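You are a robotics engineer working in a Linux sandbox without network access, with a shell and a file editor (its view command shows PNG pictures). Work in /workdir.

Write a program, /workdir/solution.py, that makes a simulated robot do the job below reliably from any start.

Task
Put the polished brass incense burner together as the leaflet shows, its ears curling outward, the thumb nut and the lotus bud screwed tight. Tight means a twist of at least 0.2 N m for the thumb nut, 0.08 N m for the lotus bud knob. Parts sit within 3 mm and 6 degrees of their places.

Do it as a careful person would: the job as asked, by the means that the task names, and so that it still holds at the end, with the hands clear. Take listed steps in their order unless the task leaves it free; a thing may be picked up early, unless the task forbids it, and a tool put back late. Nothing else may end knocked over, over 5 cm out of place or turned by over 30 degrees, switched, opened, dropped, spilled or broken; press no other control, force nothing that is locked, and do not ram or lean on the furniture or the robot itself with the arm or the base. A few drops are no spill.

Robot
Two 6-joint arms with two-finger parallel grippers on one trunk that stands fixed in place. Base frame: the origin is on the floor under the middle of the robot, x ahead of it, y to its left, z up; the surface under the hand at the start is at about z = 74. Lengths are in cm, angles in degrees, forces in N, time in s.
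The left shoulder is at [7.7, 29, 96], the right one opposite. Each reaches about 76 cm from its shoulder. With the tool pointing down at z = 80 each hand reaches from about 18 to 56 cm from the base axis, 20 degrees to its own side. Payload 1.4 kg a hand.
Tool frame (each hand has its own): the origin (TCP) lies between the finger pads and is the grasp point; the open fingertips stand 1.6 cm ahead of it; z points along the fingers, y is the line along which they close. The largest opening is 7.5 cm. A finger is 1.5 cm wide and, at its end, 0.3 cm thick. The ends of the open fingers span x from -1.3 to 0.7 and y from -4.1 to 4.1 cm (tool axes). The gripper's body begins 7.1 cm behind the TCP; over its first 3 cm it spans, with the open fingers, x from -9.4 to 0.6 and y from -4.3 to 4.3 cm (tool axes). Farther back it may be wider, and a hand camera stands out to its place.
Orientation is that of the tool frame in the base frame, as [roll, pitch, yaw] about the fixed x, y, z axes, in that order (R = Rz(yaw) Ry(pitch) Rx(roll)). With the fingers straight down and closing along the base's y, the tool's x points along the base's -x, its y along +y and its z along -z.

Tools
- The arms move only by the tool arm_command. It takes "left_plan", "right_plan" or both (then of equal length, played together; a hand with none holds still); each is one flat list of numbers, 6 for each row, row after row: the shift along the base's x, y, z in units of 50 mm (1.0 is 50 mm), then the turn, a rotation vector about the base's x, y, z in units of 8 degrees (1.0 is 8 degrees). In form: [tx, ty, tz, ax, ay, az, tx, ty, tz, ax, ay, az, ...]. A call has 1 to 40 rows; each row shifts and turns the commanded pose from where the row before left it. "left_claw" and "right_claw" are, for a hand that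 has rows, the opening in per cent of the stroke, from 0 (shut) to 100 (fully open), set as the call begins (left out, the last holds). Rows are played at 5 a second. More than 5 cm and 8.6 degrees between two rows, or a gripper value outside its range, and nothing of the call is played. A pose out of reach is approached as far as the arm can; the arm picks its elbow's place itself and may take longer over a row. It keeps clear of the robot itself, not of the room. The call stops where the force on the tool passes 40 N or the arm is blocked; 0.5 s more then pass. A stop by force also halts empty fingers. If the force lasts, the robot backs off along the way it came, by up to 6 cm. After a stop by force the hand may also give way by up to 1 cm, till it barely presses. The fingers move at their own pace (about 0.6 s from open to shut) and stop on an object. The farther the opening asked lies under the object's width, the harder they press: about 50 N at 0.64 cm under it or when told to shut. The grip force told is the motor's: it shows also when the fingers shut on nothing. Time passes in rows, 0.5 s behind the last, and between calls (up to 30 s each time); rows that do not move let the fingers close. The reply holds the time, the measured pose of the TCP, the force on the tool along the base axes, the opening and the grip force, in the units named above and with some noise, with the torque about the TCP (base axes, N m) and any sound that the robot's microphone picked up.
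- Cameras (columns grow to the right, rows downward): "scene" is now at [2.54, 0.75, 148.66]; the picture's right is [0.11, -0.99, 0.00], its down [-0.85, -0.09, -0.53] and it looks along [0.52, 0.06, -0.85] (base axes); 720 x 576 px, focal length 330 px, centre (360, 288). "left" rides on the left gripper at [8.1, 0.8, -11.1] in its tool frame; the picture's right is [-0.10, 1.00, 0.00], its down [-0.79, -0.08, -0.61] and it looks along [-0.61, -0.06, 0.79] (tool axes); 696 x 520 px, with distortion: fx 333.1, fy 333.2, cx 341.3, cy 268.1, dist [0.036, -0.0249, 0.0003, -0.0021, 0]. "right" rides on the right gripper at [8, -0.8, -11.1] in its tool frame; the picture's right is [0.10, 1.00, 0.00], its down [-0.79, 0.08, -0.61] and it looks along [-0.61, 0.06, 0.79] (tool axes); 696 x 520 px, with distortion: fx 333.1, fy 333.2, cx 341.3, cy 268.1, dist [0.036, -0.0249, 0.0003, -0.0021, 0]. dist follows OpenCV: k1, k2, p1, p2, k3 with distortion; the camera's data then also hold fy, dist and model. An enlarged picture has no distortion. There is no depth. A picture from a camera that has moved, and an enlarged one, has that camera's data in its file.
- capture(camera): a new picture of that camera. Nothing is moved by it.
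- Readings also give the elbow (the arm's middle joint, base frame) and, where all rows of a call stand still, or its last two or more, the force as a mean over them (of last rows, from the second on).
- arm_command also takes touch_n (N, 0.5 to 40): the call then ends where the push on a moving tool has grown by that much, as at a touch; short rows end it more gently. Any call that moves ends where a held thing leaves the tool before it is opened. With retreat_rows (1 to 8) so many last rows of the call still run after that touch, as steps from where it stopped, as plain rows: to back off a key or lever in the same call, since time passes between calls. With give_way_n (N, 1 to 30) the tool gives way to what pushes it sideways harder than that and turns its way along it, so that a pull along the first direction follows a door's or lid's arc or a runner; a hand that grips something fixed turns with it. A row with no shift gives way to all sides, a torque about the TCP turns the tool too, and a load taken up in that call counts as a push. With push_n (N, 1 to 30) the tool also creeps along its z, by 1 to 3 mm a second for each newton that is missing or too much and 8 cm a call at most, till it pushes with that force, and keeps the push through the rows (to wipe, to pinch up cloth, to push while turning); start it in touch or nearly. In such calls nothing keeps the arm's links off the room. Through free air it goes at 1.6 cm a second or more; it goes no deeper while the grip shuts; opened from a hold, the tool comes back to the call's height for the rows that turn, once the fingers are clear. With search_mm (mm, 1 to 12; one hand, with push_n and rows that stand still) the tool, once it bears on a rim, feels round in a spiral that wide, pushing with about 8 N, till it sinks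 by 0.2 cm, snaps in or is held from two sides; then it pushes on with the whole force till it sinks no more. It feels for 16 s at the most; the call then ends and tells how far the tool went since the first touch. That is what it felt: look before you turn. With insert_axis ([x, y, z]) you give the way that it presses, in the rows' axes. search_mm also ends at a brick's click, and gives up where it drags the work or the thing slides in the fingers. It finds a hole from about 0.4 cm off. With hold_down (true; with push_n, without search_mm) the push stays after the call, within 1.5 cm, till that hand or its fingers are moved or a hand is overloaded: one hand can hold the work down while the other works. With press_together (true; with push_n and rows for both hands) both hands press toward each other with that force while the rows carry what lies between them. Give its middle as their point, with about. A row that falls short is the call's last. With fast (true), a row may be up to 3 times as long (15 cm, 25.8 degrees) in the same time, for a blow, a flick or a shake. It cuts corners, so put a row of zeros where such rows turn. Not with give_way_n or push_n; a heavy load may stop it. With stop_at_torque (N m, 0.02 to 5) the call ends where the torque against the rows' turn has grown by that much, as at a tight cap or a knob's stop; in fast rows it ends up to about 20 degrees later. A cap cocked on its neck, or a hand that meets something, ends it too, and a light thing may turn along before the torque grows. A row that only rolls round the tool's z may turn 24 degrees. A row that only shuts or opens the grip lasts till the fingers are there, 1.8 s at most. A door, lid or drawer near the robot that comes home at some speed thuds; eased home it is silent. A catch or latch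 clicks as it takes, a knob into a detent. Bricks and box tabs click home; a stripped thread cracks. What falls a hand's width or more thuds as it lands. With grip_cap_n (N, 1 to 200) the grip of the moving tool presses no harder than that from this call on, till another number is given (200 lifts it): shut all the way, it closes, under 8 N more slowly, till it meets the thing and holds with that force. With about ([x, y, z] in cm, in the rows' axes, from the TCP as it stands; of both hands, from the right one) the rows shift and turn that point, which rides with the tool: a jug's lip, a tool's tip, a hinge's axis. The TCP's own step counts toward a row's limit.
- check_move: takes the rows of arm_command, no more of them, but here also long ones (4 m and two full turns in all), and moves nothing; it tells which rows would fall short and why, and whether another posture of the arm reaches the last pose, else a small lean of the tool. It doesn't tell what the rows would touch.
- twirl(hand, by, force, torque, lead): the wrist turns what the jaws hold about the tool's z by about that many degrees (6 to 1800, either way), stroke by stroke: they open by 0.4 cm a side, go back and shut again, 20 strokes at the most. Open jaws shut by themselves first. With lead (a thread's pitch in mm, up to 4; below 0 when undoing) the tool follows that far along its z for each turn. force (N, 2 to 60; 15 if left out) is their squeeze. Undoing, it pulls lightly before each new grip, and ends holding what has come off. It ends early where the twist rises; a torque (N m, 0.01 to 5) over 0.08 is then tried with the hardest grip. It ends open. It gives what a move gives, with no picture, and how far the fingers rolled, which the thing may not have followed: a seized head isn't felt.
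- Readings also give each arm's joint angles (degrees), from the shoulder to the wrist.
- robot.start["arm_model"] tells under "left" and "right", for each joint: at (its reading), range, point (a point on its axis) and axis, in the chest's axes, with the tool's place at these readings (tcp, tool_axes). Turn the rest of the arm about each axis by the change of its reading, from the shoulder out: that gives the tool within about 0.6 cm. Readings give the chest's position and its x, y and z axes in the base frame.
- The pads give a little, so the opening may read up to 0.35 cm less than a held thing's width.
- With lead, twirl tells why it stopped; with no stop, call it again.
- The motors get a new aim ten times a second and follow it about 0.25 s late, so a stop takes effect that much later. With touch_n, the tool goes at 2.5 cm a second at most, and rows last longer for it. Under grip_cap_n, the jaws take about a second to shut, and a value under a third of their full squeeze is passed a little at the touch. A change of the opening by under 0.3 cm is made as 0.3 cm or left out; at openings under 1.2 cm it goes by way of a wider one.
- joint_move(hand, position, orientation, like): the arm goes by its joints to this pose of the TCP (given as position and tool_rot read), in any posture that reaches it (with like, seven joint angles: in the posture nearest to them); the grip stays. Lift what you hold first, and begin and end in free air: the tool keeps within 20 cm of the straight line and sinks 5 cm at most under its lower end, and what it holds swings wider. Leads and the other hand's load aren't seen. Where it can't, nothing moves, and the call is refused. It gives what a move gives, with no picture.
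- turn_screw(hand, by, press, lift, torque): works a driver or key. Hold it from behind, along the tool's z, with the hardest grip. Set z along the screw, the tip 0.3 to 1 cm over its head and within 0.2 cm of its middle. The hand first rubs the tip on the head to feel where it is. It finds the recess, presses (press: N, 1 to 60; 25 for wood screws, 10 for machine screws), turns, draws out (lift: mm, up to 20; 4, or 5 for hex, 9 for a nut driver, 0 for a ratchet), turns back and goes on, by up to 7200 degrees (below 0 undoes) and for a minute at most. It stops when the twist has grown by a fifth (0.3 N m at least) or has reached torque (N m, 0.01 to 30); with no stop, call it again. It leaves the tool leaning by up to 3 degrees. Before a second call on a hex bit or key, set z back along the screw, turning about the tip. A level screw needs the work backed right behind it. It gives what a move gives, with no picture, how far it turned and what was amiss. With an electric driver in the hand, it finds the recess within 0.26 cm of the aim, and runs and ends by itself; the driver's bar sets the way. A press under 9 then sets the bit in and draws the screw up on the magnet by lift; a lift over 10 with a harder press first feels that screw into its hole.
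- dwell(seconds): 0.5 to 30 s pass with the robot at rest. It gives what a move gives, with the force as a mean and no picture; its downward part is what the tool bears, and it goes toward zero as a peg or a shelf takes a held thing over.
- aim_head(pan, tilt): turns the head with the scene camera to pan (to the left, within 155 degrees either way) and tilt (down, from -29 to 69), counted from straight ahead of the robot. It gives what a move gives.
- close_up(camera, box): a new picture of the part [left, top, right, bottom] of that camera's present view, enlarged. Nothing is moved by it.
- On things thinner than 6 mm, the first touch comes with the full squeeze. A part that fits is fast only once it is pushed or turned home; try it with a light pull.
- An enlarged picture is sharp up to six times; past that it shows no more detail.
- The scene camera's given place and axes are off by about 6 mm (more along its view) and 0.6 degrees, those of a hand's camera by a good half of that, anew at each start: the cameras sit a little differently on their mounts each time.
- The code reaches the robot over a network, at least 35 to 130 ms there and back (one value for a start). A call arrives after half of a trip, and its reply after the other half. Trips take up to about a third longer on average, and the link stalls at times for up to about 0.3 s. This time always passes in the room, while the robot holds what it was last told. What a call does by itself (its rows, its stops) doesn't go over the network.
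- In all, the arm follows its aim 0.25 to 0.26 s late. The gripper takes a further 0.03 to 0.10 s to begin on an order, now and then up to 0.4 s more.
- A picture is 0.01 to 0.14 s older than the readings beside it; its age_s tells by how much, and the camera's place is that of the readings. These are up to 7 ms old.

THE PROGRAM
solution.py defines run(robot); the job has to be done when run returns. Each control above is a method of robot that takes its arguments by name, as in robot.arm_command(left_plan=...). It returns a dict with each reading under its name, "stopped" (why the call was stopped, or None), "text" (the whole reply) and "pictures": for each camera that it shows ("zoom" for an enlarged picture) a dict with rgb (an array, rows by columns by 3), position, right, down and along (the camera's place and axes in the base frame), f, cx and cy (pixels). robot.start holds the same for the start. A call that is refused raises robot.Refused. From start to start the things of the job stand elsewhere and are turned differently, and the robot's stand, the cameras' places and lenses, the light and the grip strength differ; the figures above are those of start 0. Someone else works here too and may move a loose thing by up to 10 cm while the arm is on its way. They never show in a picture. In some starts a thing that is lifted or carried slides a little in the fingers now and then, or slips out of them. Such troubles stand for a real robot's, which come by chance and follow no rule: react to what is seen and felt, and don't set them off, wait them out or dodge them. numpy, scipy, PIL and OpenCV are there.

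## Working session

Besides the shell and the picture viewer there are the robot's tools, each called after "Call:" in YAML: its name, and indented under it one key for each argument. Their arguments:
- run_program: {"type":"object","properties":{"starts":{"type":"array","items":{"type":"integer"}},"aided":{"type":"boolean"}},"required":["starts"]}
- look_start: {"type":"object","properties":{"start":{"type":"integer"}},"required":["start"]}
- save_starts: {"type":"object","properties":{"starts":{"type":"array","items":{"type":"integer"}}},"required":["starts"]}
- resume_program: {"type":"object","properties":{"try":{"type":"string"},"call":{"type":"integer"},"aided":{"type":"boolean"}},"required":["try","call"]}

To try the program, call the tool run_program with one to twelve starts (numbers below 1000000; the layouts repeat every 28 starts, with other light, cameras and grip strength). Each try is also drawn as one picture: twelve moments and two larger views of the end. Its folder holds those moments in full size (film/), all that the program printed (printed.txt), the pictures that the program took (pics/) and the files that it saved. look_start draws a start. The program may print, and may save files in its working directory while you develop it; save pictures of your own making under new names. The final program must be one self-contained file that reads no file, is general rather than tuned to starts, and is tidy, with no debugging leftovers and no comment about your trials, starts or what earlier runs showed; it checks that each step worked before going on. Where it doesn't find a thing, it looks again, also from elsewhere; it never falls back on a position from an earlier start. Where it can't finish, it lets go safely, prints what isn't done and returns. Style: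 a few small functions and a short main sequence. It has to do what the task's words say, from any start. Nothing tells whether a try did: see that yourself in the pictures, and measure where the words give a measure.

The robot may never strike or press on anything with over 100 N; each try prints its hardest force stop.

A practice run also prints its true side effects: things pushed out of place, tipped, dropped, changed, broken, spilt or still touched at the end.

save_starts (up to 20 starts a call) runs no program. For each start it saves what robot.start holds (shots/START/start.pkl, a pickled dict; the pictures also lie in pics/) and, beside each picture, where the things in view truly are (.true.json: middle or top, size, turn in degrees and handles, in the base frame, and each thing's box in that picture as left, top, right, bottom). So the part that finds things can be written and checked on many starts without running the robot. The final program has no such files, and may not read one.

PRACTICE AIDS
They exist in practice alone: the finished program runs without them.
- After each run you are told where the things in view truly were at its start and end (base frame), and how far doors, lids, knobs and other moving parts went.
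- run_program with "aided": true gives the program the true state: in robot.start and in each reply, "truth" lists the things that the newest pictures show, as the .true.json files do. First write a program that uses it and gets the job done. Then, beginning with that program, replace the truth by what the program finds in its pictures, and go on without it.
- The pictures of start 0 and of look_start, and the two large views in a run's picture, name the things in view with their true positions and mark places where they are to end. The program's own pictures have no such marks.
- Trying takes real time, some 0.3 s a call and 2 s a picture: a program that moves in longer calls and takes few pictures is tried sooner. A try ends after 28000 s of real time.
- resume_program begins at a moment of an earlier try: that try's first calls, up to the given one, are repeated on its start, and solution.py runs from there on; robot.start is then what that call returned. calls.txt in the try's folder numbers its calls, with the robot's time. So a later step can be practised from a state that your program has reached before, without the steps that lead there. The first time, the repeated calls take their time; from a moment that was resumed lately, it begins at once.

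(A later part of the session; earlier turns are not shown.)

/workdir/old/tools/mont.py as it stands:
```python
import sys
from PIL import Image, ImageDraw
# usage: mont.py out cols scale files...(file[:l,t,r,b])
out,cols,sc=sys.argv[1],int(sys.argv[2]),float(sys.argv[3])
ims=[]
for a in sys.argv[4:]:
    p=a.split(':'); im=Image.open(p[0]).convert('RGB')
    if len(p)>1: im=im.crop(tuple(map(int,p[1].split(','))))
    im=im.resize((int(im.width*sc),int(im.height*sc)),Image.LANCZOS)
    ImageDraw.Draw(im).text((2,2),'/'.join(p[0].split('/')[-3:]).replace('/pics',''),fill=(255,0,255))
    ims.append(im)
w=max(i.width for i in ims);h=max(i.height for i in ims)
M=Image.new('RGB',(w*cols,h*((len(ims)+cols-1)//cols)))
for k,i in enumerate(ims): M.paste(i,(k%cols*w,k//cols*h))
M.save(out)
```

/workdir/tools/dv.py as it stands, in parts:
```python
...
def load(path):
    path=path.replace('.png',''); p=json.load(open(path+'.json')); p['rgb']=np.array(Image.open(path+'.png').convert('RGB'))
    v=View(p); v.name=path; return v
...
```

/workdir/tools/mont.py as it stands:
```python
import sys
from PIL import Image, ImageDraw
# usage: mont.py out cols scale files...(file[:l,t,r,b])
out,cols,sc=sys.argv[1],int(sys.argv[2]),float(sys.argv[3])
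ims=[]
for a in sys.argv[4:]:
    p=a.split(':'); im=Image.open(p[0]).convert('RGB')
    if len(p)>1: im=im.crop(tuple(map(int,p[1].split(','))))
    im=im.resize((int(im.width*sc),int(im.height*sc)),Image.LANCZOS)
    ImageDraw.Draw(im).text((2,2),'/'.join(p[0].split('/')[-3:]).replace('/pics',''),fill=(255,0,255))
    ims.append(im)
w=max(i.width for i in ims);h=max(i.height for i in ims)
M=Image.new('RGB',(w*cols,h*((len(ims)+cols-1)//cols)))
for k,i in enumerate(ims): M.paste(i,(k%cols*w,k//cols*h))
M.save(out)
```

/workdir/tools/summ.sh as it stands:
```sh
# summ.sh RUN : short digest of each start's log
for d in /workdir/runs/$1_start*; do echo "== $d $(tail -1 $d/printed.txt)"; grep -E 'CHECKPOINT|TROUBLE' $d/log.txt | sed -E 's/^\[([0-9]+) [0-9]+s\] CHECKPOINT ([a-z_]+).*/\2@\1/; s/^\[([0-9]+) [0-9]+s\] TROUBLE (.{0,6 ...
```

Call:
run_program:
  starts: [0,2,3,5,6,7,10]

```text
start 0: the program ran to its end; ended at 1132 s after 368 calls; force stops 0; side effects: none; picture: runs/024_start0/film.png
truly, at the start (base frame, cm): brass plinth middle [52.0, 9.6, 79.0], turned -109.0 degrees; burner stem middle [35.3, 36.2, 76.4], turned -44.0 degrees; burner bowl middle [54.5, 43.6, 78.1], turned -156.0 degrees; burner ear middle [57.2, -10.1, 78.3], turned 90.0 degrees; burner ear middle [57.2, -19.9, 78.3], turned -90.0 degrees; pierced burner lid middle [42.3, -10.9, 77.6], turned -60.0 degrees; thumb nut middle [50.5, -22.5, 76.3], turned -90.0 degrees; lotus bud knob middle [59.1, -32.1, 75.4], turned 91.0 degrees; long red lacquer board middle [49.3, 33.6, 74.4], turned -86.0 degrees; square red lacquer board middle [51.0, -15.0, 75.3], turned -90.0 degrees
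truly, at the end (base frame, cm): brass plinth middle [26.7, -3.2, 79.0], turned -60.0 degrees; burner stem middle [26.6, -3.2, 78.2], turned -60.0 degrees; burner bowl middle [26.7, -3.2, 83.5], turned 118.0 degrees; burner ear middle [18.1, 9.6, 74.3], turned 109.0 degrees; burner ear middle [57.2, -19.9, 78.3], turned -90.0 degrees; pierced burner lid middle [42.3, -10.9, 77.6], turned -60.0 degrees; thumb nut middle [26.7, -3.2, 84.1], turned -75.0 degrees; lotus bud knob middle [59.1, -32.1, 75.4], turned 91.0 degrees; long red lacquer board middle [49.3, 33.6, 74.4], turned -86.0 degrees
Trying again: the first ear is not seen where it should be.
Trying again: the first ear is not seen where it should be.
Trying again: the first ear is not where it was.
Trying again: the first ear is not where it was.
Trying again: the first ear is not where it was.
Trying again: the first ear is not where it was.
Trying again: the first ear is not where it was.
Not in place: first ear, second ear, lid, lotus bud.

start 2: the program ran to its end; ended at 1900 s after 586 calls; force stops 0; side effects: none; picture: runs/024_start2/film.png
truly, at the start (base frame, cm): brass plinth middle [52.8, 5.9, 79.0], turned -101.0 degrees; burner stem middle [37.3, 29.4, 76.4], turned 116.0 degrees; burner bowl middle [55.1, 31.6, 78.1], turned -93.0 degrees; burner ear middle [57.2, -10.1, 78.3], turned 90.0 degrees; burner ear middle [57.2, -19.9, 78.3], turned -90.0 degrees; pierced burner lid middle [47.0, -11.0, 77.6], turned -90.0 degrees; thumb nut middle [46.5, -32.4, 75.5], turned -25.0 degrees; lotus bud knob middle [44.6, -20.4, 76.1], turned 137.0 degrees; long red lacquer board middle [51.1, 31.8, 74.4], turned -93.0 degrees; square red lacquer board middle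 [51.0, -15.0, 75.3], turned -90.0 degrees
truly, at the end (base frame, cm): brass plinth middle [27.4, -5.3, 79.0], turned -63.0 degrees; burner stem middle [27.5, -5.3, 78.2], turned 117.0 degrees; burner bowl middle [27.4, -5.3, 83.5], turned 116.0 degrees; burner ear middle [23.9, 2.1, 86.6], turned 116.0 degrees; burner ear middle [30.9, -12.7, 86.6], turned -64.0 degrees; pierced burner lid middle [27.4, -5.4, 88.9], turned 155.0 degrees; thumb nut middle [27.4, -5.3, 84.1], turned -66.0 degrees; lotus bud knob middle [27.4, -5.4, 92.9], turned 53.0 degrees; long red lacquer board middle [51.1, 31.8, 74.4], turned -93.0 degrees; square red lacquer board middle [50.9, -14.9, 75.3], turned -90.0 degrees
Trying again: the burner is not seen where it should be.
The incense burner is put together.

start 3: the program ran to its end; ended at 1740 s after 571 calls; force stops 0; side effects: none; picture: runs/024_start3/film.png
truly, at the start (base frame, cm): brass plinth middle [50.9, 17.2, 79.0], turned -81.0 degrees; burner stem middle [45.6, 47.6, 76.8], turned 18.0 degrees; burner bowl middle [57.5, 41.8, 78.1], turned -88.0 degrees; burner ear middle [57.2, -0.1, 78.3], turned 90.0 degrees; burner ear middle [57.2, -9.9, 78.3], turned -90.0 degrees; pierced burner lid middle [47.0, -1.0, 77.6], turned -90.0 degrees; thumb nut middle [50.1, -14.4, 76.3], turned 37.0 degrees; lotus bud knob middle [42.4, -10.4, 76.1], turned 44.0 degrees; long red lacquer board middle [53.5, 41.6, 74.4], turned -88.0 degrees; square red lacquer board middle [51.0, -5.0, 75.3], turned -90.0 degrees
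truly, at the end (base frame, cm): brass plinth middle [26.2, -4.4, 79.0], turned -63.0 degrees; burner stem middle [26.2, -4.4, 78.2], turned -63.0 degrees; burner bowl middle [26.2, -4.4, 83.5], turned -64.0 degrees; burner ear middle [22.6, 2.9, 86.6], turned 116.0 degrees; burner ear middle [29.8, -11.7, 86.6], turned -64.0 degrees; pierced burner lid middle [26.2, -4.4, 88.9], turned -132.0 degrees; thumb nut middle [26.2, -4.4, 84.1], turned 34.0 degrees; lotus bud knob middle [26.2, -4.4, 92.9], turned 150.0 degrees; long red lacquer board middle [53.5, 41.6, 74.4], turned -88.0 degrees
Trying again: the left arm was stopped in row 9 (left hand): the held thing left the tool; the commanded pose is now the measured one.
Trying again: the burner is not seen where it should be.
Trying again: the left arm was stopped in row 11 (left hand): the held thing left the tool; the commanded pose is now the measured one.
The incense burner is put together.

start 5: the program ran to its end; ended at 701 s after 179 calls; force stops 0; side effects: none; picture: runs/024_start5/film.png
truly, at the start (base frame, cm): brass plinth middle [52.0, 7.9, 79.0], turned -77.0 degrees; burner stem middle [36.8, 36.2, 76.0], turned 172.0 degrees; burner bowl middle [56.2, 30.2, 78.1], turned -93.0 degrees; burner ear middle [57.3, -10.7, 78.3], turned 87.0 degrees; burner ear middle [56.8, -20.6, 78.3], turned -93.0 degrees; pierced burner lid middle [42.6, -9.1, 77.6], turned -126.0 degrees; thumb nut middle [52.9, -20.1, 76.3], turned 123.0 degrees; lotus bud knob middle [45.0, -20.5, 76.1], turned 33.0 degrees; long red lacquer board middle [52.2, 30.5, 74.4], turned -93.0 degrees; square red lacquer board middle [50.8, -15.3, 75.3], turned -93.0 degrees
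truly, at the end (base frame, cm): brass plinth middle [30.1, -3.4, 79.0], turned -72.0 degrees; burner stem middle [30.2, -3.4, 78.2], turned 108.0 degrees; burner bowl middle [30.1, -3.4, 83.5], turned 108.0 degrees; burner ear middle [57.3, -10.7, 78.3], turned 87.0 degrees; burner ear middle [56.8, -20.6, 78.3], turned -93.0 degrees; pierced burner lid middle [42.6, -9.1, 77.6], turned -126.0 degrees; thumb nut middle [54.8, -11.2, 76.1], turned -36.0 degrees; lotus bud knob middle [44.8, -20.2, 76.2], turned 122.0 degrees; long red lacquer board middle [52.2, 30.5, 74.4], turned -93.0 degrees
Trying again: the thumb nut is not where it was.
Trying again: the thumb nut is not where it was.
Trying again: the left arm was stopped in row 18 (left hand): the arm was blocked (hand on the other arm); the commanded pose is now the measured one.
Trying again: the thumb nut can't be reached.
Trying again: the thumb nut can't be reached.
Trying again: the thumb nut can't be reached.
Trying again: the thumb nut can't be reached.
Not in place: thumb nut, first ear, second ear, lid, lotus bud.

start 6: the program ran to its end; ended at 1021 s after 346 calls; force stops 0; side effects: burner ear0 is still touched; picture: runs/024_start6/film.png
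truly, at the start (base frame, cm): brass plinth middle [51.2, 2.9, 79.0], turned -80.0 degrees; burner stem middle [42.1, 22.7, 76.8], turned -162.0 degrees; burner bowl middle [61.4, 28.6, 78.1], turned 1.0 degrees; burner ear middle [57.2, -20.1, 78.3], turned 90.0 degrees; burner ear middle [57.2, -29.9, 78.3], turned -90.0 degrees; pierced burner lid middle [43.0, -22.7, 77.6], turned -87.0 degrees; thumb nut middle [50.5, -32.5, 76.3], turned -90.0 degrees; lotus bud knob middle [46.0, -35.0, 76.1], turned 168.0 degrees; long red lacquer board middle [52.2, 23.7, 74.4], turned -88.0 degrees; square red lacquer board middle [51.0, -25.0, 75.3], turned -90.0 degrees
truly, at the end (base frame, cm): brass plinth middle [27.4, -4.5, 79.0], turned -63.0 degrees; burner stem middle [27.5, -4.5, 78.2], turned 117.0 degrees; burner bowl middle [27.4, -4.6, 83.5], turned -65.0 degrees; burner ear middle [50.7, -19.6, 91.2], turned 67.0 degrees; burner ear middle [57.2, -29.9, 78.3], turned -90.0 degrees; pierced burner lid middle [43.0, -22.7, 77.6], turned -87.0 degrees; thumb nut middle [27.4, -4.5, 84.1], turned 28.0 degrees; lotus bud knob middle [46.0, -35.0, 76.1], turned 168.0 degrees; square red lacquer board middle [51.0, -25.0, 75.3], turned -90.0 degrees; incense burner leaflet middle [76.7, -3.5, 87.3], turned -87.0 degrees; long red lacquer board middle [52.2, 23.7, 74.4], turned -88.0 degrees
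Trying again: the left arm was stopped in row 7 (left hand): the held thing left the tool; the commanded pose is now the measured one.
Trying again: the right arm was stopped in row 9 (right hand): the held thing left the tool; the commanded pose is now the measured one.
Trying again: the burner is not seen where it should be.
Trying again: there is no room to set the first ear down.
Trying again: there is no room to set the first ear down.
Trying again: there is no room to set the first ear down.
Trying again: there is no room to set the first ear down.
Trying again: there is no room to set the first ear down.
Trying again: there is no room to set the first ear down.
While drawing back, there is no room to set the first ear down.
Not in place: first ear, second ear, lid, lotus bud.

start 7: the program ran to its end; ended at 454 s after 104 calls; force stops 0; side effects: none; picture: runs/024_start7/film.png
truly, at the start (base frame, cm): brass plinth middle [51.9, 15.0, 79.0], turned -78.0 degrees; burner stem middle [43.4, 41.5, 76.8], turned 32.0 degrees; burner ear middle [59.4, -6.0, 78.3], turned 89.0 degrees; burner ear middle [59.3, -15.8, 78.3], turned -91.0 degrees; pierced burner lid middle [49.2, -6.8, 77.6], turned -91.0 degrees; thumb nut middle [54.0, -17.6, 76.3], turned -47.0 degrees; lotus bud knob middle [47.9, -16.2, 76.1], turned -125.0 degrees; long red lacquer board middle [51.7, 37.8, 74.4], turned -88.0 degrees
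truly, at the end (base frame, cm): brass plinth middle [27.6, -5.8, 79.0], turned -63.0 degrees; burner stem middle [27.6, -5.8, 78.2], turned -64.0 degrees; burner bowl middle [64.3, 44.4, 77.8], turned -167.0 degrees; burner ear middle [59.4, -6.0, 78.3], turned 89.0 degrees; burner ear middle [59.3, -15.8, 78.3], turned -91.0 degrees; pierced burner lid middle [49.2, -6.8, 77.6], turned -91.0 degrees; thumb nut middle [54.0, -17.6, 76.3], turned -47.0 degrees; lotus bud knob middle [47.9, -16.2, 76.1], turned -125.0 degrees; long red lacquer board middle [51.7, 37.8, 74.4], turned -88.0 degrees
Trying again: the bowl can't be reached.
Trying again: the bowl can't be reached.
Trying again: the bowl can't be reached.
Trying again: the bowl can't be reached.
Trying again: the bowl can't be reached.
Trying again: the bowl can't be reached.
Trying again: the bowl can't be reached.
Not in place: bowl, thumb nut, first ear, second ear, lid, lotus bud.

start 10: the program ran to its end; ended at 1912 s after 616 calls; force stops 0; side effects: none; picture: runs/024_start10/film.png
truly, at the start (base frame, cm): brass plinth middle [53.6, 13.4, 79.0], turned -94.0 degrees; burner stem middle [41.0, 37.1, 76.8], turned 158.0 degrees; burner bowl middle [56.5, 36.3, 78.1], turned -96.0 degrees; burner ear middle [57.2, -5.1, 78.3], turned 90.0 degrees; burner ear middle [57.2, -14.9, 78.3], turned -90.0 degrees; pierced burner lid middle [40.3, -5.7, 77.6], turned 174.0 degrees; thumb nut middle [52.4, -20.0, 76.3], turned -96.0 degrees; lotus bud knob middle [44.9, -20.4, 76.1], turned 176.0 degrees; square red lacquer board middle [51.0, -10.0, 75.3], turned -90.0 degrees
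truly, at the end (base frame, cm): brass plinth middle [27.2, -3.7, 79.0], turned -65.0 degrees; burner stem middle [27.2, -3.7, 78.2], turned 115.0 degrees; burner bowl middle [27.2, -3.7, 83.5], turned 115.0 degrees; burner ear middle [23.8, 3.7, 86.6], turned 115.0 degrees; burner ear middle [30.6, -11.1, 86.6], turned -65.0 degrees; pierced burner lid middle [27.2, -3.8, 88.9], turned 89.0 degrees; thumb nut middle [27.2, -3.7, 84.1], turned -83.0 degrees; lotus bud knob middle [27.2, -3.8, 92.9], turned 106.0 degrees; long red lacquer board middle [49.9, 37.3, 74.4], turned -90.0 degrees
Trying again: the thumb nut is not in the fingers.
Trying again: the lotus bud is not in the fingers.
Trying again: the lotus bud is not seen where it should be.
The incense burner is put together.
```

```bash
cd /workdir; rm -rf src_v4; cp -r src src_v4; L(){ grep -v '^      \.' runs/$1/log.txt | awk "/$2/{f=1} f" | cut -c1-165 | head -$3; }; L 024_start0 'CHECKPOINT thumb' 26; echo; L 024_start6 'CHECKPOINT thumb' 12; grep -B1 'TROUBLE the burner' runs/024_start[23]/log.txt | cut -c1-200
```

```text
[239 861s] CHECKPOINT thumb_nut call 239
[239 861s] plan first ear [0.53, 0.22] left 0 [-31  62  60   2  11 -56] [ -76  -11  139   20  -52 -107] [24.  2. 83.] [0. 0. 1.]
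[244 872s] look first ear 0.78 jump [ 0.55 -0.05 -0.45  4.15  1.23 -1.9 ] part [ 57.95 -11.72  77.88] [-0.    0.05  1.  ] 
[244 880s] plan first ear [0.27, 0.06, 0.13, 0.13] left 0 [-30  61  63  -1  16 -59] [ -73  -18  143   19  -44 -107] [24.  2. 83.] [0. 0. 1.]
[246 887s] look first ear 0.71 jump [-0.1   0.01 -0.03  0.07 -0.06  0.11] part [ 57.96 -11.72  77.88] [-0.    0.05  1.  ] 
[248 891s] grip first ear 2.23 49.7 [ 0.02 -0.09 -0.06 -0.35 -0.13 -0.24]
[249 895s] lift 2.23 [-0.06 -0.2   0.02  0.14 -0.09  0.05]
[252 908s] observe [0.88 0.91] [0.78 0.86 0.85 0.76 0.92] jump [-0.08 -0.49 -0.23  2.83  2.24  2.53] slid [-0.32 -0.06  0.1   0.58  1.21  1.56]
[255 918s] observe [0.95 0.85] [0.84 0.8  0.79 0.75 0.97] jump [ 0.03  0.09  0.03 -0.15 -0.28  0.06] slid [ 0.03  0.01 -0.04 -0.71 -0.68 -0.93]
[255 918s]    miss [-0.   -0.02 -0.07] [ 0.49 -0.03 -1.46]
[259 934s]    sink 0.79 [ 0.35 -0.24  1.65 -0.85 -1.12  0.37] 2.23
[262 944s]    sink 0.69 [ 0.4  -0.35  1.57 -1.14 -1.19  0.59] 2.23
[266 960s]    sink 0.89 [ 0.27 -0.78  1.8  -2.11 -0.66  0.09] 2.23
[268 974s]    sink 0.88 [ 0.4  -0.82  1.9  -2.18 -1.03  0.58] 2.23
[272 993s]    sink 1.04 [-0.08 -0.73  1.56 -1.73 -0.08 -0.46] 2.23
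[274 1004s]    sink 0.71 [ 0.51 -0.86  1.79 -2.63 -1.17  0.64] 2.23
[278 1024s]    sink 0.77 [ 0.62 -0.32  1.89 -1.2  -1.52  0.66] 2.23
[281 1037s]    sink 1.03 [ 0.41 -0.42  1.75 -1.6  -0.6   0.38] 2.23
[285 1052s]    sink 0.73 [-0.08 -0.22  0.83 -0.46  0.1  -0.24] 2.23
[286 1057s]    sink -0.37 [-0.28 -0.45 -0.33 -0.7   0.49 -0.66] 2.23
[288 1063s] observe [0.78 0.86] [0.8  0.79 0.7  0.5  0.9 ] jump [ 0.11  0.11  0.06 -0.2  -0.2  -0.48] slid [ 0.39  0.37 -0.65 -2.93  5.58  1.97]
[288 1063s]    seated [-1.17 -0.01 -0.34  0.37  5.2  -5.39] 
[290 1072s] REPLY None [('heard', 'thud')]
[293 1079s] observe [0.85 0.84] [0.24 0.79 0.66 0.47 0.93] jump [-0.04 -0.41 -0.22  0.47  1.    0.58] slid 
[293 1079s] TROUBLE the first ear is not seen where it should be
[299 1090s] observe [0.91 0.9 ] [0.22 0.82 0.82 0.72 0.91] jump [-0.03 -0.23 -0.23  0.55  0.54  0.89] slid 

[326 1144s] CHECKPOINT thumb_nut call 326
[326 1144s] plan first ear [0.26, 0.53] right 0 [28 59 58 34 58 -6] [83 43 65 87 60 48] [24.  1. 83.] [0. 0. 1.]
[329 1153s] look first ear 0.72 jump [ 1.36 -1.02 -0.25  1.33  1.26 -0.81] part [ 56.9  -20.45  77.92] [0.01 0.04 1.  ] 
[329 1153s] plan first ear [0.47] right 0 [ 30  54  72  15  59 -14] [87 39 74 82 64 49] [24.  1. 83.] [0. 0. 1.]
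[331 1156s] look first ear 0.69 jump [0.23 0.01 0.1  0.02 0.55 0.69] part [ 56.9  -20.45  77.92] [0.01 0.04 1.  ] 
[333 1160s] grip first ear 2.21 56.6 [-0.1   0.08 -0.03 -0.2   0.01 -0.12]
[334 1165s] lift 2.21 [-0.02 -0.41  0.29  0.03  0.14 -0.3 ]
[337 1177s] observe [0.29 0.79] [0.71 0.68 0.82 0.62 0.87] jump [-2.09 -0.43  0.37 -0.86  0.76  0.9 ] slid [-0.23  0.01  0.33  1.11  3.22  2.86]
[337 1177s] TROUBLE the burner is not seen where it should be
[338 1181s] lift 2.21 [28.56 -6.52 -0.97 33.95  2.17 32.04]
[338 1181s] TROUBLE there is no room to set the first ear down
[339 1182s] lift 2.21 [28.56 -7.83 -3.46 37.75  2.17 32.04]
runs/024_start2/log.txt-[157 658s] observe [0.47 0.8 ] [0.74 0.54 0.71 0.66] jump [-0.03  1.01 -1.27  2.95  2.54 -0.16] slid [-0.01 -0.02  0.02  0.49  0.28 -0.05]
runs/024_start2/log.txt:[157 658s] TROUBLE the burner is not seen where it should be
--
runs/024_start3/log.txt-[352 1178s] observe [0.29 0.87] [0.57 0.57 0.85 0.78 0.73 0.26 0.67] jump [-0.89 -0.1  -2.19  0.77 -1.61 -2.59] slid [-0.19  0.02 -0.   -0.36  0.15 -0.9 ]
runs/024_start3/log.txt:[352 1178s] TROUBLE the burner is not seen where it should be
```

```bash
cd /workdir; cat > tools/dcall.py <<'EOF'
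"""dcall.py RUN CALL -> the debug picture of that call"""
import sys,glob,pickle
for r,c in zip(sys.argv[1::2],sys.argv[2::2]):
    for f in sorted(glob.glob(f'/workdir/runs/{r}/d[0-9]*.pkl')):
        if pickle.load(open(f,'rb'))['call']==int(c): print(f[:-4]+'.jpg')
EOF
python3 tools/mont.py v/a.png 2 0.55 $(python3 tools/dcall.py 024_start0 255 024_start0 288 024_start6 337 024_start2 157 024_start3 352 024_start3 355)
```

```text
(no output)
```

View /workdir/v/a.png

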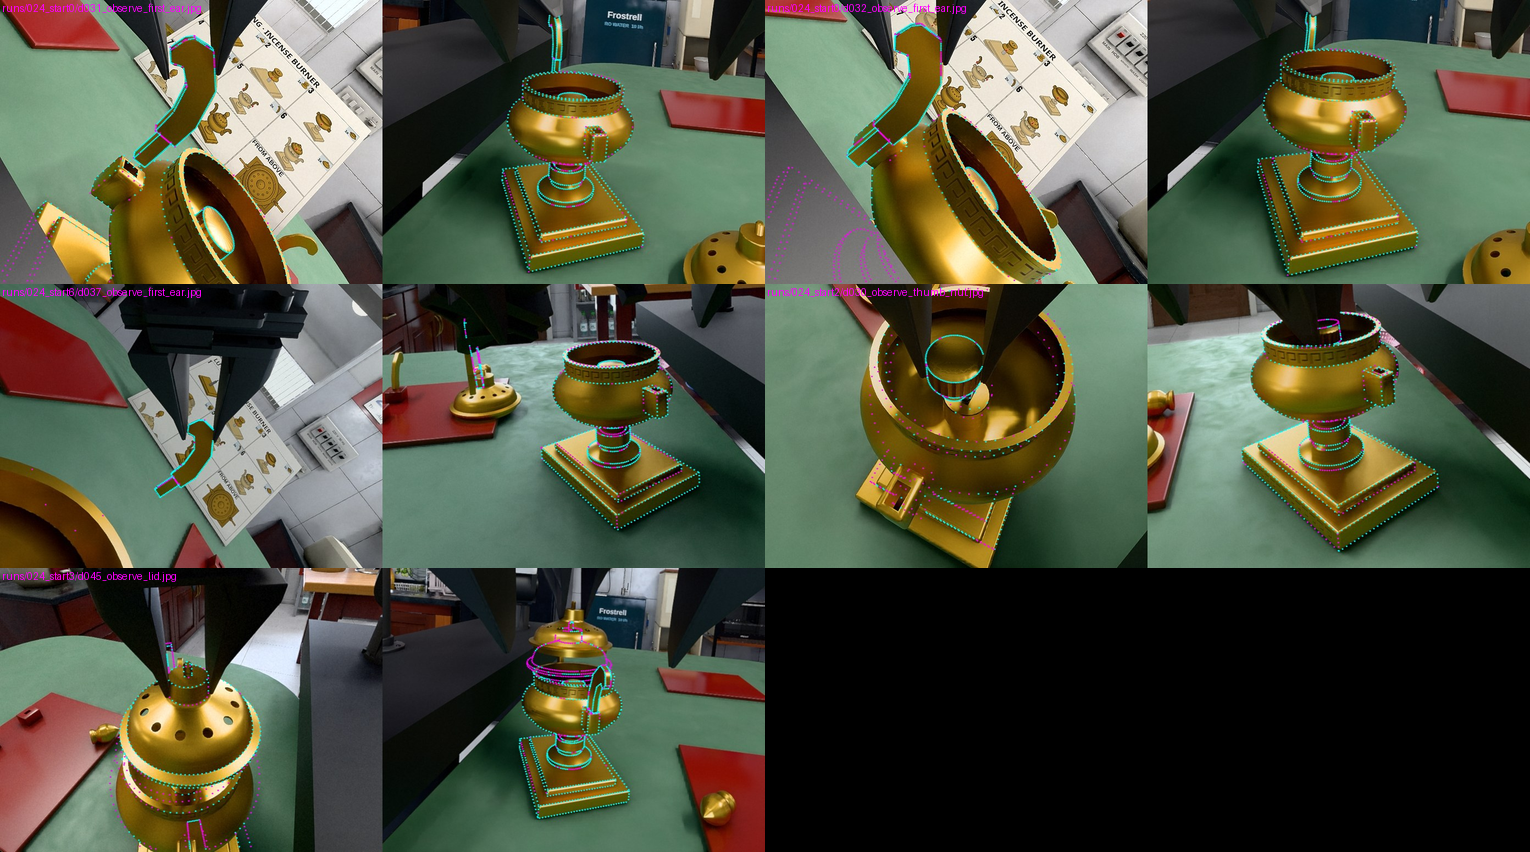

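```bash
cd /workdir; cat > tools/ins.py <<'EOF'
"""ins.py RUN: hops per insertion"""
import sys,glob,re
for d in sorted(glob.glob(f'/workdir/runs/{sys.argv[1]}_start*')):
    s='';on=False
    for l in open(d+'/log.txt'):
        if ' plan ' in l: name=re.search(r'plan (\w+ ?[a-z]*)',l)[1].split()[-1]; on=False
        if ' miss ' in l:
            if not on: s+=f' | {name}:'
            on=True; s+=' m'
        if ' sink ' in l and on: s+=' '+re.findall(r'-?\d+\.\d*',l.split('[')[2])[2][:4]
        if 'TROUBLE' in l: s+=' T'; on=False
    s=re.sub(r'(stem|bowl):( m)+( -?\d\.\d*)+',lambda m:f"{m[1]}:{len(m[0].split())-1}",s)
    print(d[-7:],s)
EOF
python3 tools/ins.py 024; L(){ grep -v '^      \.' runs/$1/log.txt | awk "/$2/{f=1} f" | cut -c1-175 | head -$3; }; L 024_start5 'CHECKPOINT bowl' 22 | grep -v survey; grep -B2 'TROUBLE' runs/024_start10/log.txt | cut -c1-175; grep -A3 stroke runs/024_start10/log.txt | grep -E 'stroke|REPLY|height' | tail -9 | cut -c1-120
```

```text
_start0  | stem:11 | bowl:5 | nut: m 1.36 1.34 1.33 1.32 1.34 0.59 | ear: m 1.65 1.57 1.8 1.9 1.56 1.79 1.89 1.75 0.83 -0.3 T T T T T T T
start10  | stem:10 | bowl:5 | nut: m 1.36 1.36 1.37 1.35 1.35 0.49 T | ear: m 1.84 1.84 1.83 1.86 1.03 0.01 | ear: m 1.66 1.67 1.22 0.37 0.02 | lid: m -0.0 | bud: m m 1.33 1.37 1.39 1.33 1.26 1.29 1.32 1.38 1.35 1.26 1.18 1.26 1.38 0.89 T T | bud: m 0.95 0.72
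_start2  | stem:10 | bowl:6 T | nut: m 1.37 1.4 1.39 0.54 | ear: m 0.93 -0.0 | ear: m 1.73 1.81 1.86 1.85 1.97 1.93 1.88 1.51 0.76 0.11 | lid: m -0.0 | bud: m 1.01 0.85
_start3  | stem:9 | bowl:6 | nut: m 1.38 1.37 1.4 1.37 1.37 0.61 | ear: m 1.61 1.62 1.81 1.89 1.82 1.83 1.07 0.03 | ear: m 1.91 1.84 1.9 1.82 0.96 -0.0 T T T | lid: m 0.06 | bud: m 0.96 0.94 0.97 0.94 0.7
_start5  | stem:9 | bowl:6 T T T T T T T
_start6  T | stem:9 | bowl:17 m m 3.1 1.94 0.91 -0.0 T | nut: m 1.4 0.53 T T T T T T T
_start7  | stem:11 T T T T T T T
[97 387s] CHECKPOINT bowl call 97
[97 407s] plan thumb nut [-1.0, 0.18, -1.0, 1.2] right 1 [  8  37  97   6 -16 -14] [59 64 42 43 -3  0] [36. 20. 74.] [0.1 0.1 1. ]
[102 424s] look thumb nut 0.84 jump [ 0.24  0.81  0.69  3.11 -1.42 -0.62] part [ 52.91 -20.47  75.94] [-0.03 -0.02  1.  ] 
[102 440s] plan thumb nut [0.18, 1.2] right 1 [  8  38  96   9 -14 -17] [59 65 40 46  0 -2] [36. 20. 74.] [0.1 0.1 1. ]
[104 450s] look thumb nut 0.81 jump [ 0.06  0.19  0.05 -0.46 -0.05 -0.02] part [ 52.92 -20.47  75.94] [-0.03 -0.02  1.  ] 
[106 455s] grip thumb nut 2.62 55.9 [ 0.1  -0.    0.1   0.15 -0.24  0.01]
[107 460s] lift 2.62 [-0.01 -0.01  0.13 -0.38  0.09  0.13]
[108 467s] REPLY None [('the right forearm leant on something, up to 9 N', '')]
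[109 470s]    sink 2.53 [ 4.71 -3.73  3.75  1.75 -0.49 -3.93] 2.62
[113 481s] look thumb nut 0.15 jump [-3.06  0.14 -2.13  0.2   0.05  0.21] part [40.69 16.22 75.47] [-0.01  0.    1.  ] 
[113 481s] TROUBLE the thumb nut is not where it was
[121 502s] burner [-0.12 -0.01  0.    0.    0.   -0.28]
[121 526s] plan thumb nut [-1.0, -1.0, 1.01, 1.01] right 1 [44 51 76 11  7  7] [-26  46  91  70 -14  30] [ 31. -35.  74.] [-0.1  0.1  1. ]
[124 544s] look thumb nut 0.81 jump [-1.88  0.14  0.43  0.8  -3.54 -2.71] part [48.02  8.28 75.87] [-0.82 -0.55  0.18] 
[124 556s] plan thumb nut [-1.0, 0.83] right 1 [42 56 65 21  2  4] [-19  49  87  72 -16  33] [ 31. -30.  74.] [-0.1  0.1  1. ]
[126 566s] look thumb nut 0.16 jump [-1.77  1.84 -3.27 -0.01  0.05  0.03] part [48.02  8.27 75.87] [-0.81 -0.55  0.19] 
[126 566s] TROUBLE the thumb nut is not where it was
[134 583s] burner [ 2.08 -0.81  0.    0.    0.   61.51]
[134 605s] plan thumb nut [-1.0, -1.0, 0.64, -1.0] left 1 [-41  46  83  40 -22 108] [-61  60  60  10   1  -2] [ 36. -25.  74.] [ 0.1 -0.1  1. ]
[140 626s] look thumb nut 0.69 jump [-0.36  0.11  1.09  1.55 -1.74 -2.28] part [48.01  8.3  75.87] [-0.83 -0.53  0.19] 
[193 672s]    height [0.03 0.01 0.15 0.19 0.16 0.26]
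[197 695s]    stroke 0.15 190 [0.7, 0.4, 4.3] [0.43, -0.23, 0.06] 2.63 
[203 709s] TROUBLE the thumb nut is not in the fingers
--
[438 1571s]    stroke 0.84 190 [3.1, 3.0, 4.6] [0.02, -0.04, 0.05] 2.54 
[441 1578s] REPLY None [('heard', 'thud')]
[444 1581s] TROUBLE the lotus bud is not in the fingers
      . travel right [26.28 -3.67 96.64] [ 70.  11.  87.  82.  24. -89.] [1.6, 1.6, 1.6, 1.6, 1.6, 1.6]
[450 1595s] observe [0.93 0.75] [0.34 0.9  0.81 0.64 0.75 0.   0.85 0.77] jump [ 0.03  0.03 -0.05  0.18  0.07  0.24] slid 
[450 1595s] TROUBLE the lotus bud is not seen where it should be
[571 2046s]    stroke 0.23 190 [2.3, -4.2, 15.8] [0.09, 0.22, 0.1] 2.54 
[578 2072s]    stroke 0.18 190 [2.6, -4.5, 16.0] [0.07, 0.14, 0.05] 2.55 
[585 2096s]    stroke 0.13 190 [3.5, -4.7, 16.1] [0.35, 0.18, 0.09] 2.57 
[592 2117s] REPLY stopped in row 18 (left hand): the torque grew by the amount asked; the commanded pose is now the meas
[592 2117s]    stroke 0.08 120 [-1.4, 2.3, 0.7] [0.0, 0.01, -0.05] 2.57 
[599 2128s] REPLY stopped in row 4 (left hand): the torque grew by the amount asked; the commanded pose is now the measu
[599 2128s]    stroke 0.04 23 [2.9, -5.4, 4.0] [0.11, -0.28, -0.1] 2.57 
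[606 2139s] REPLY stopped in row 4 (left hand): the torque grew by the amount asked; the commanded pose is now the measu
[606 2139s]    stroke 0.04 8 [1.6, -3.3, 2.7] [0.04, -0.12, -0.07] 2.54 
```

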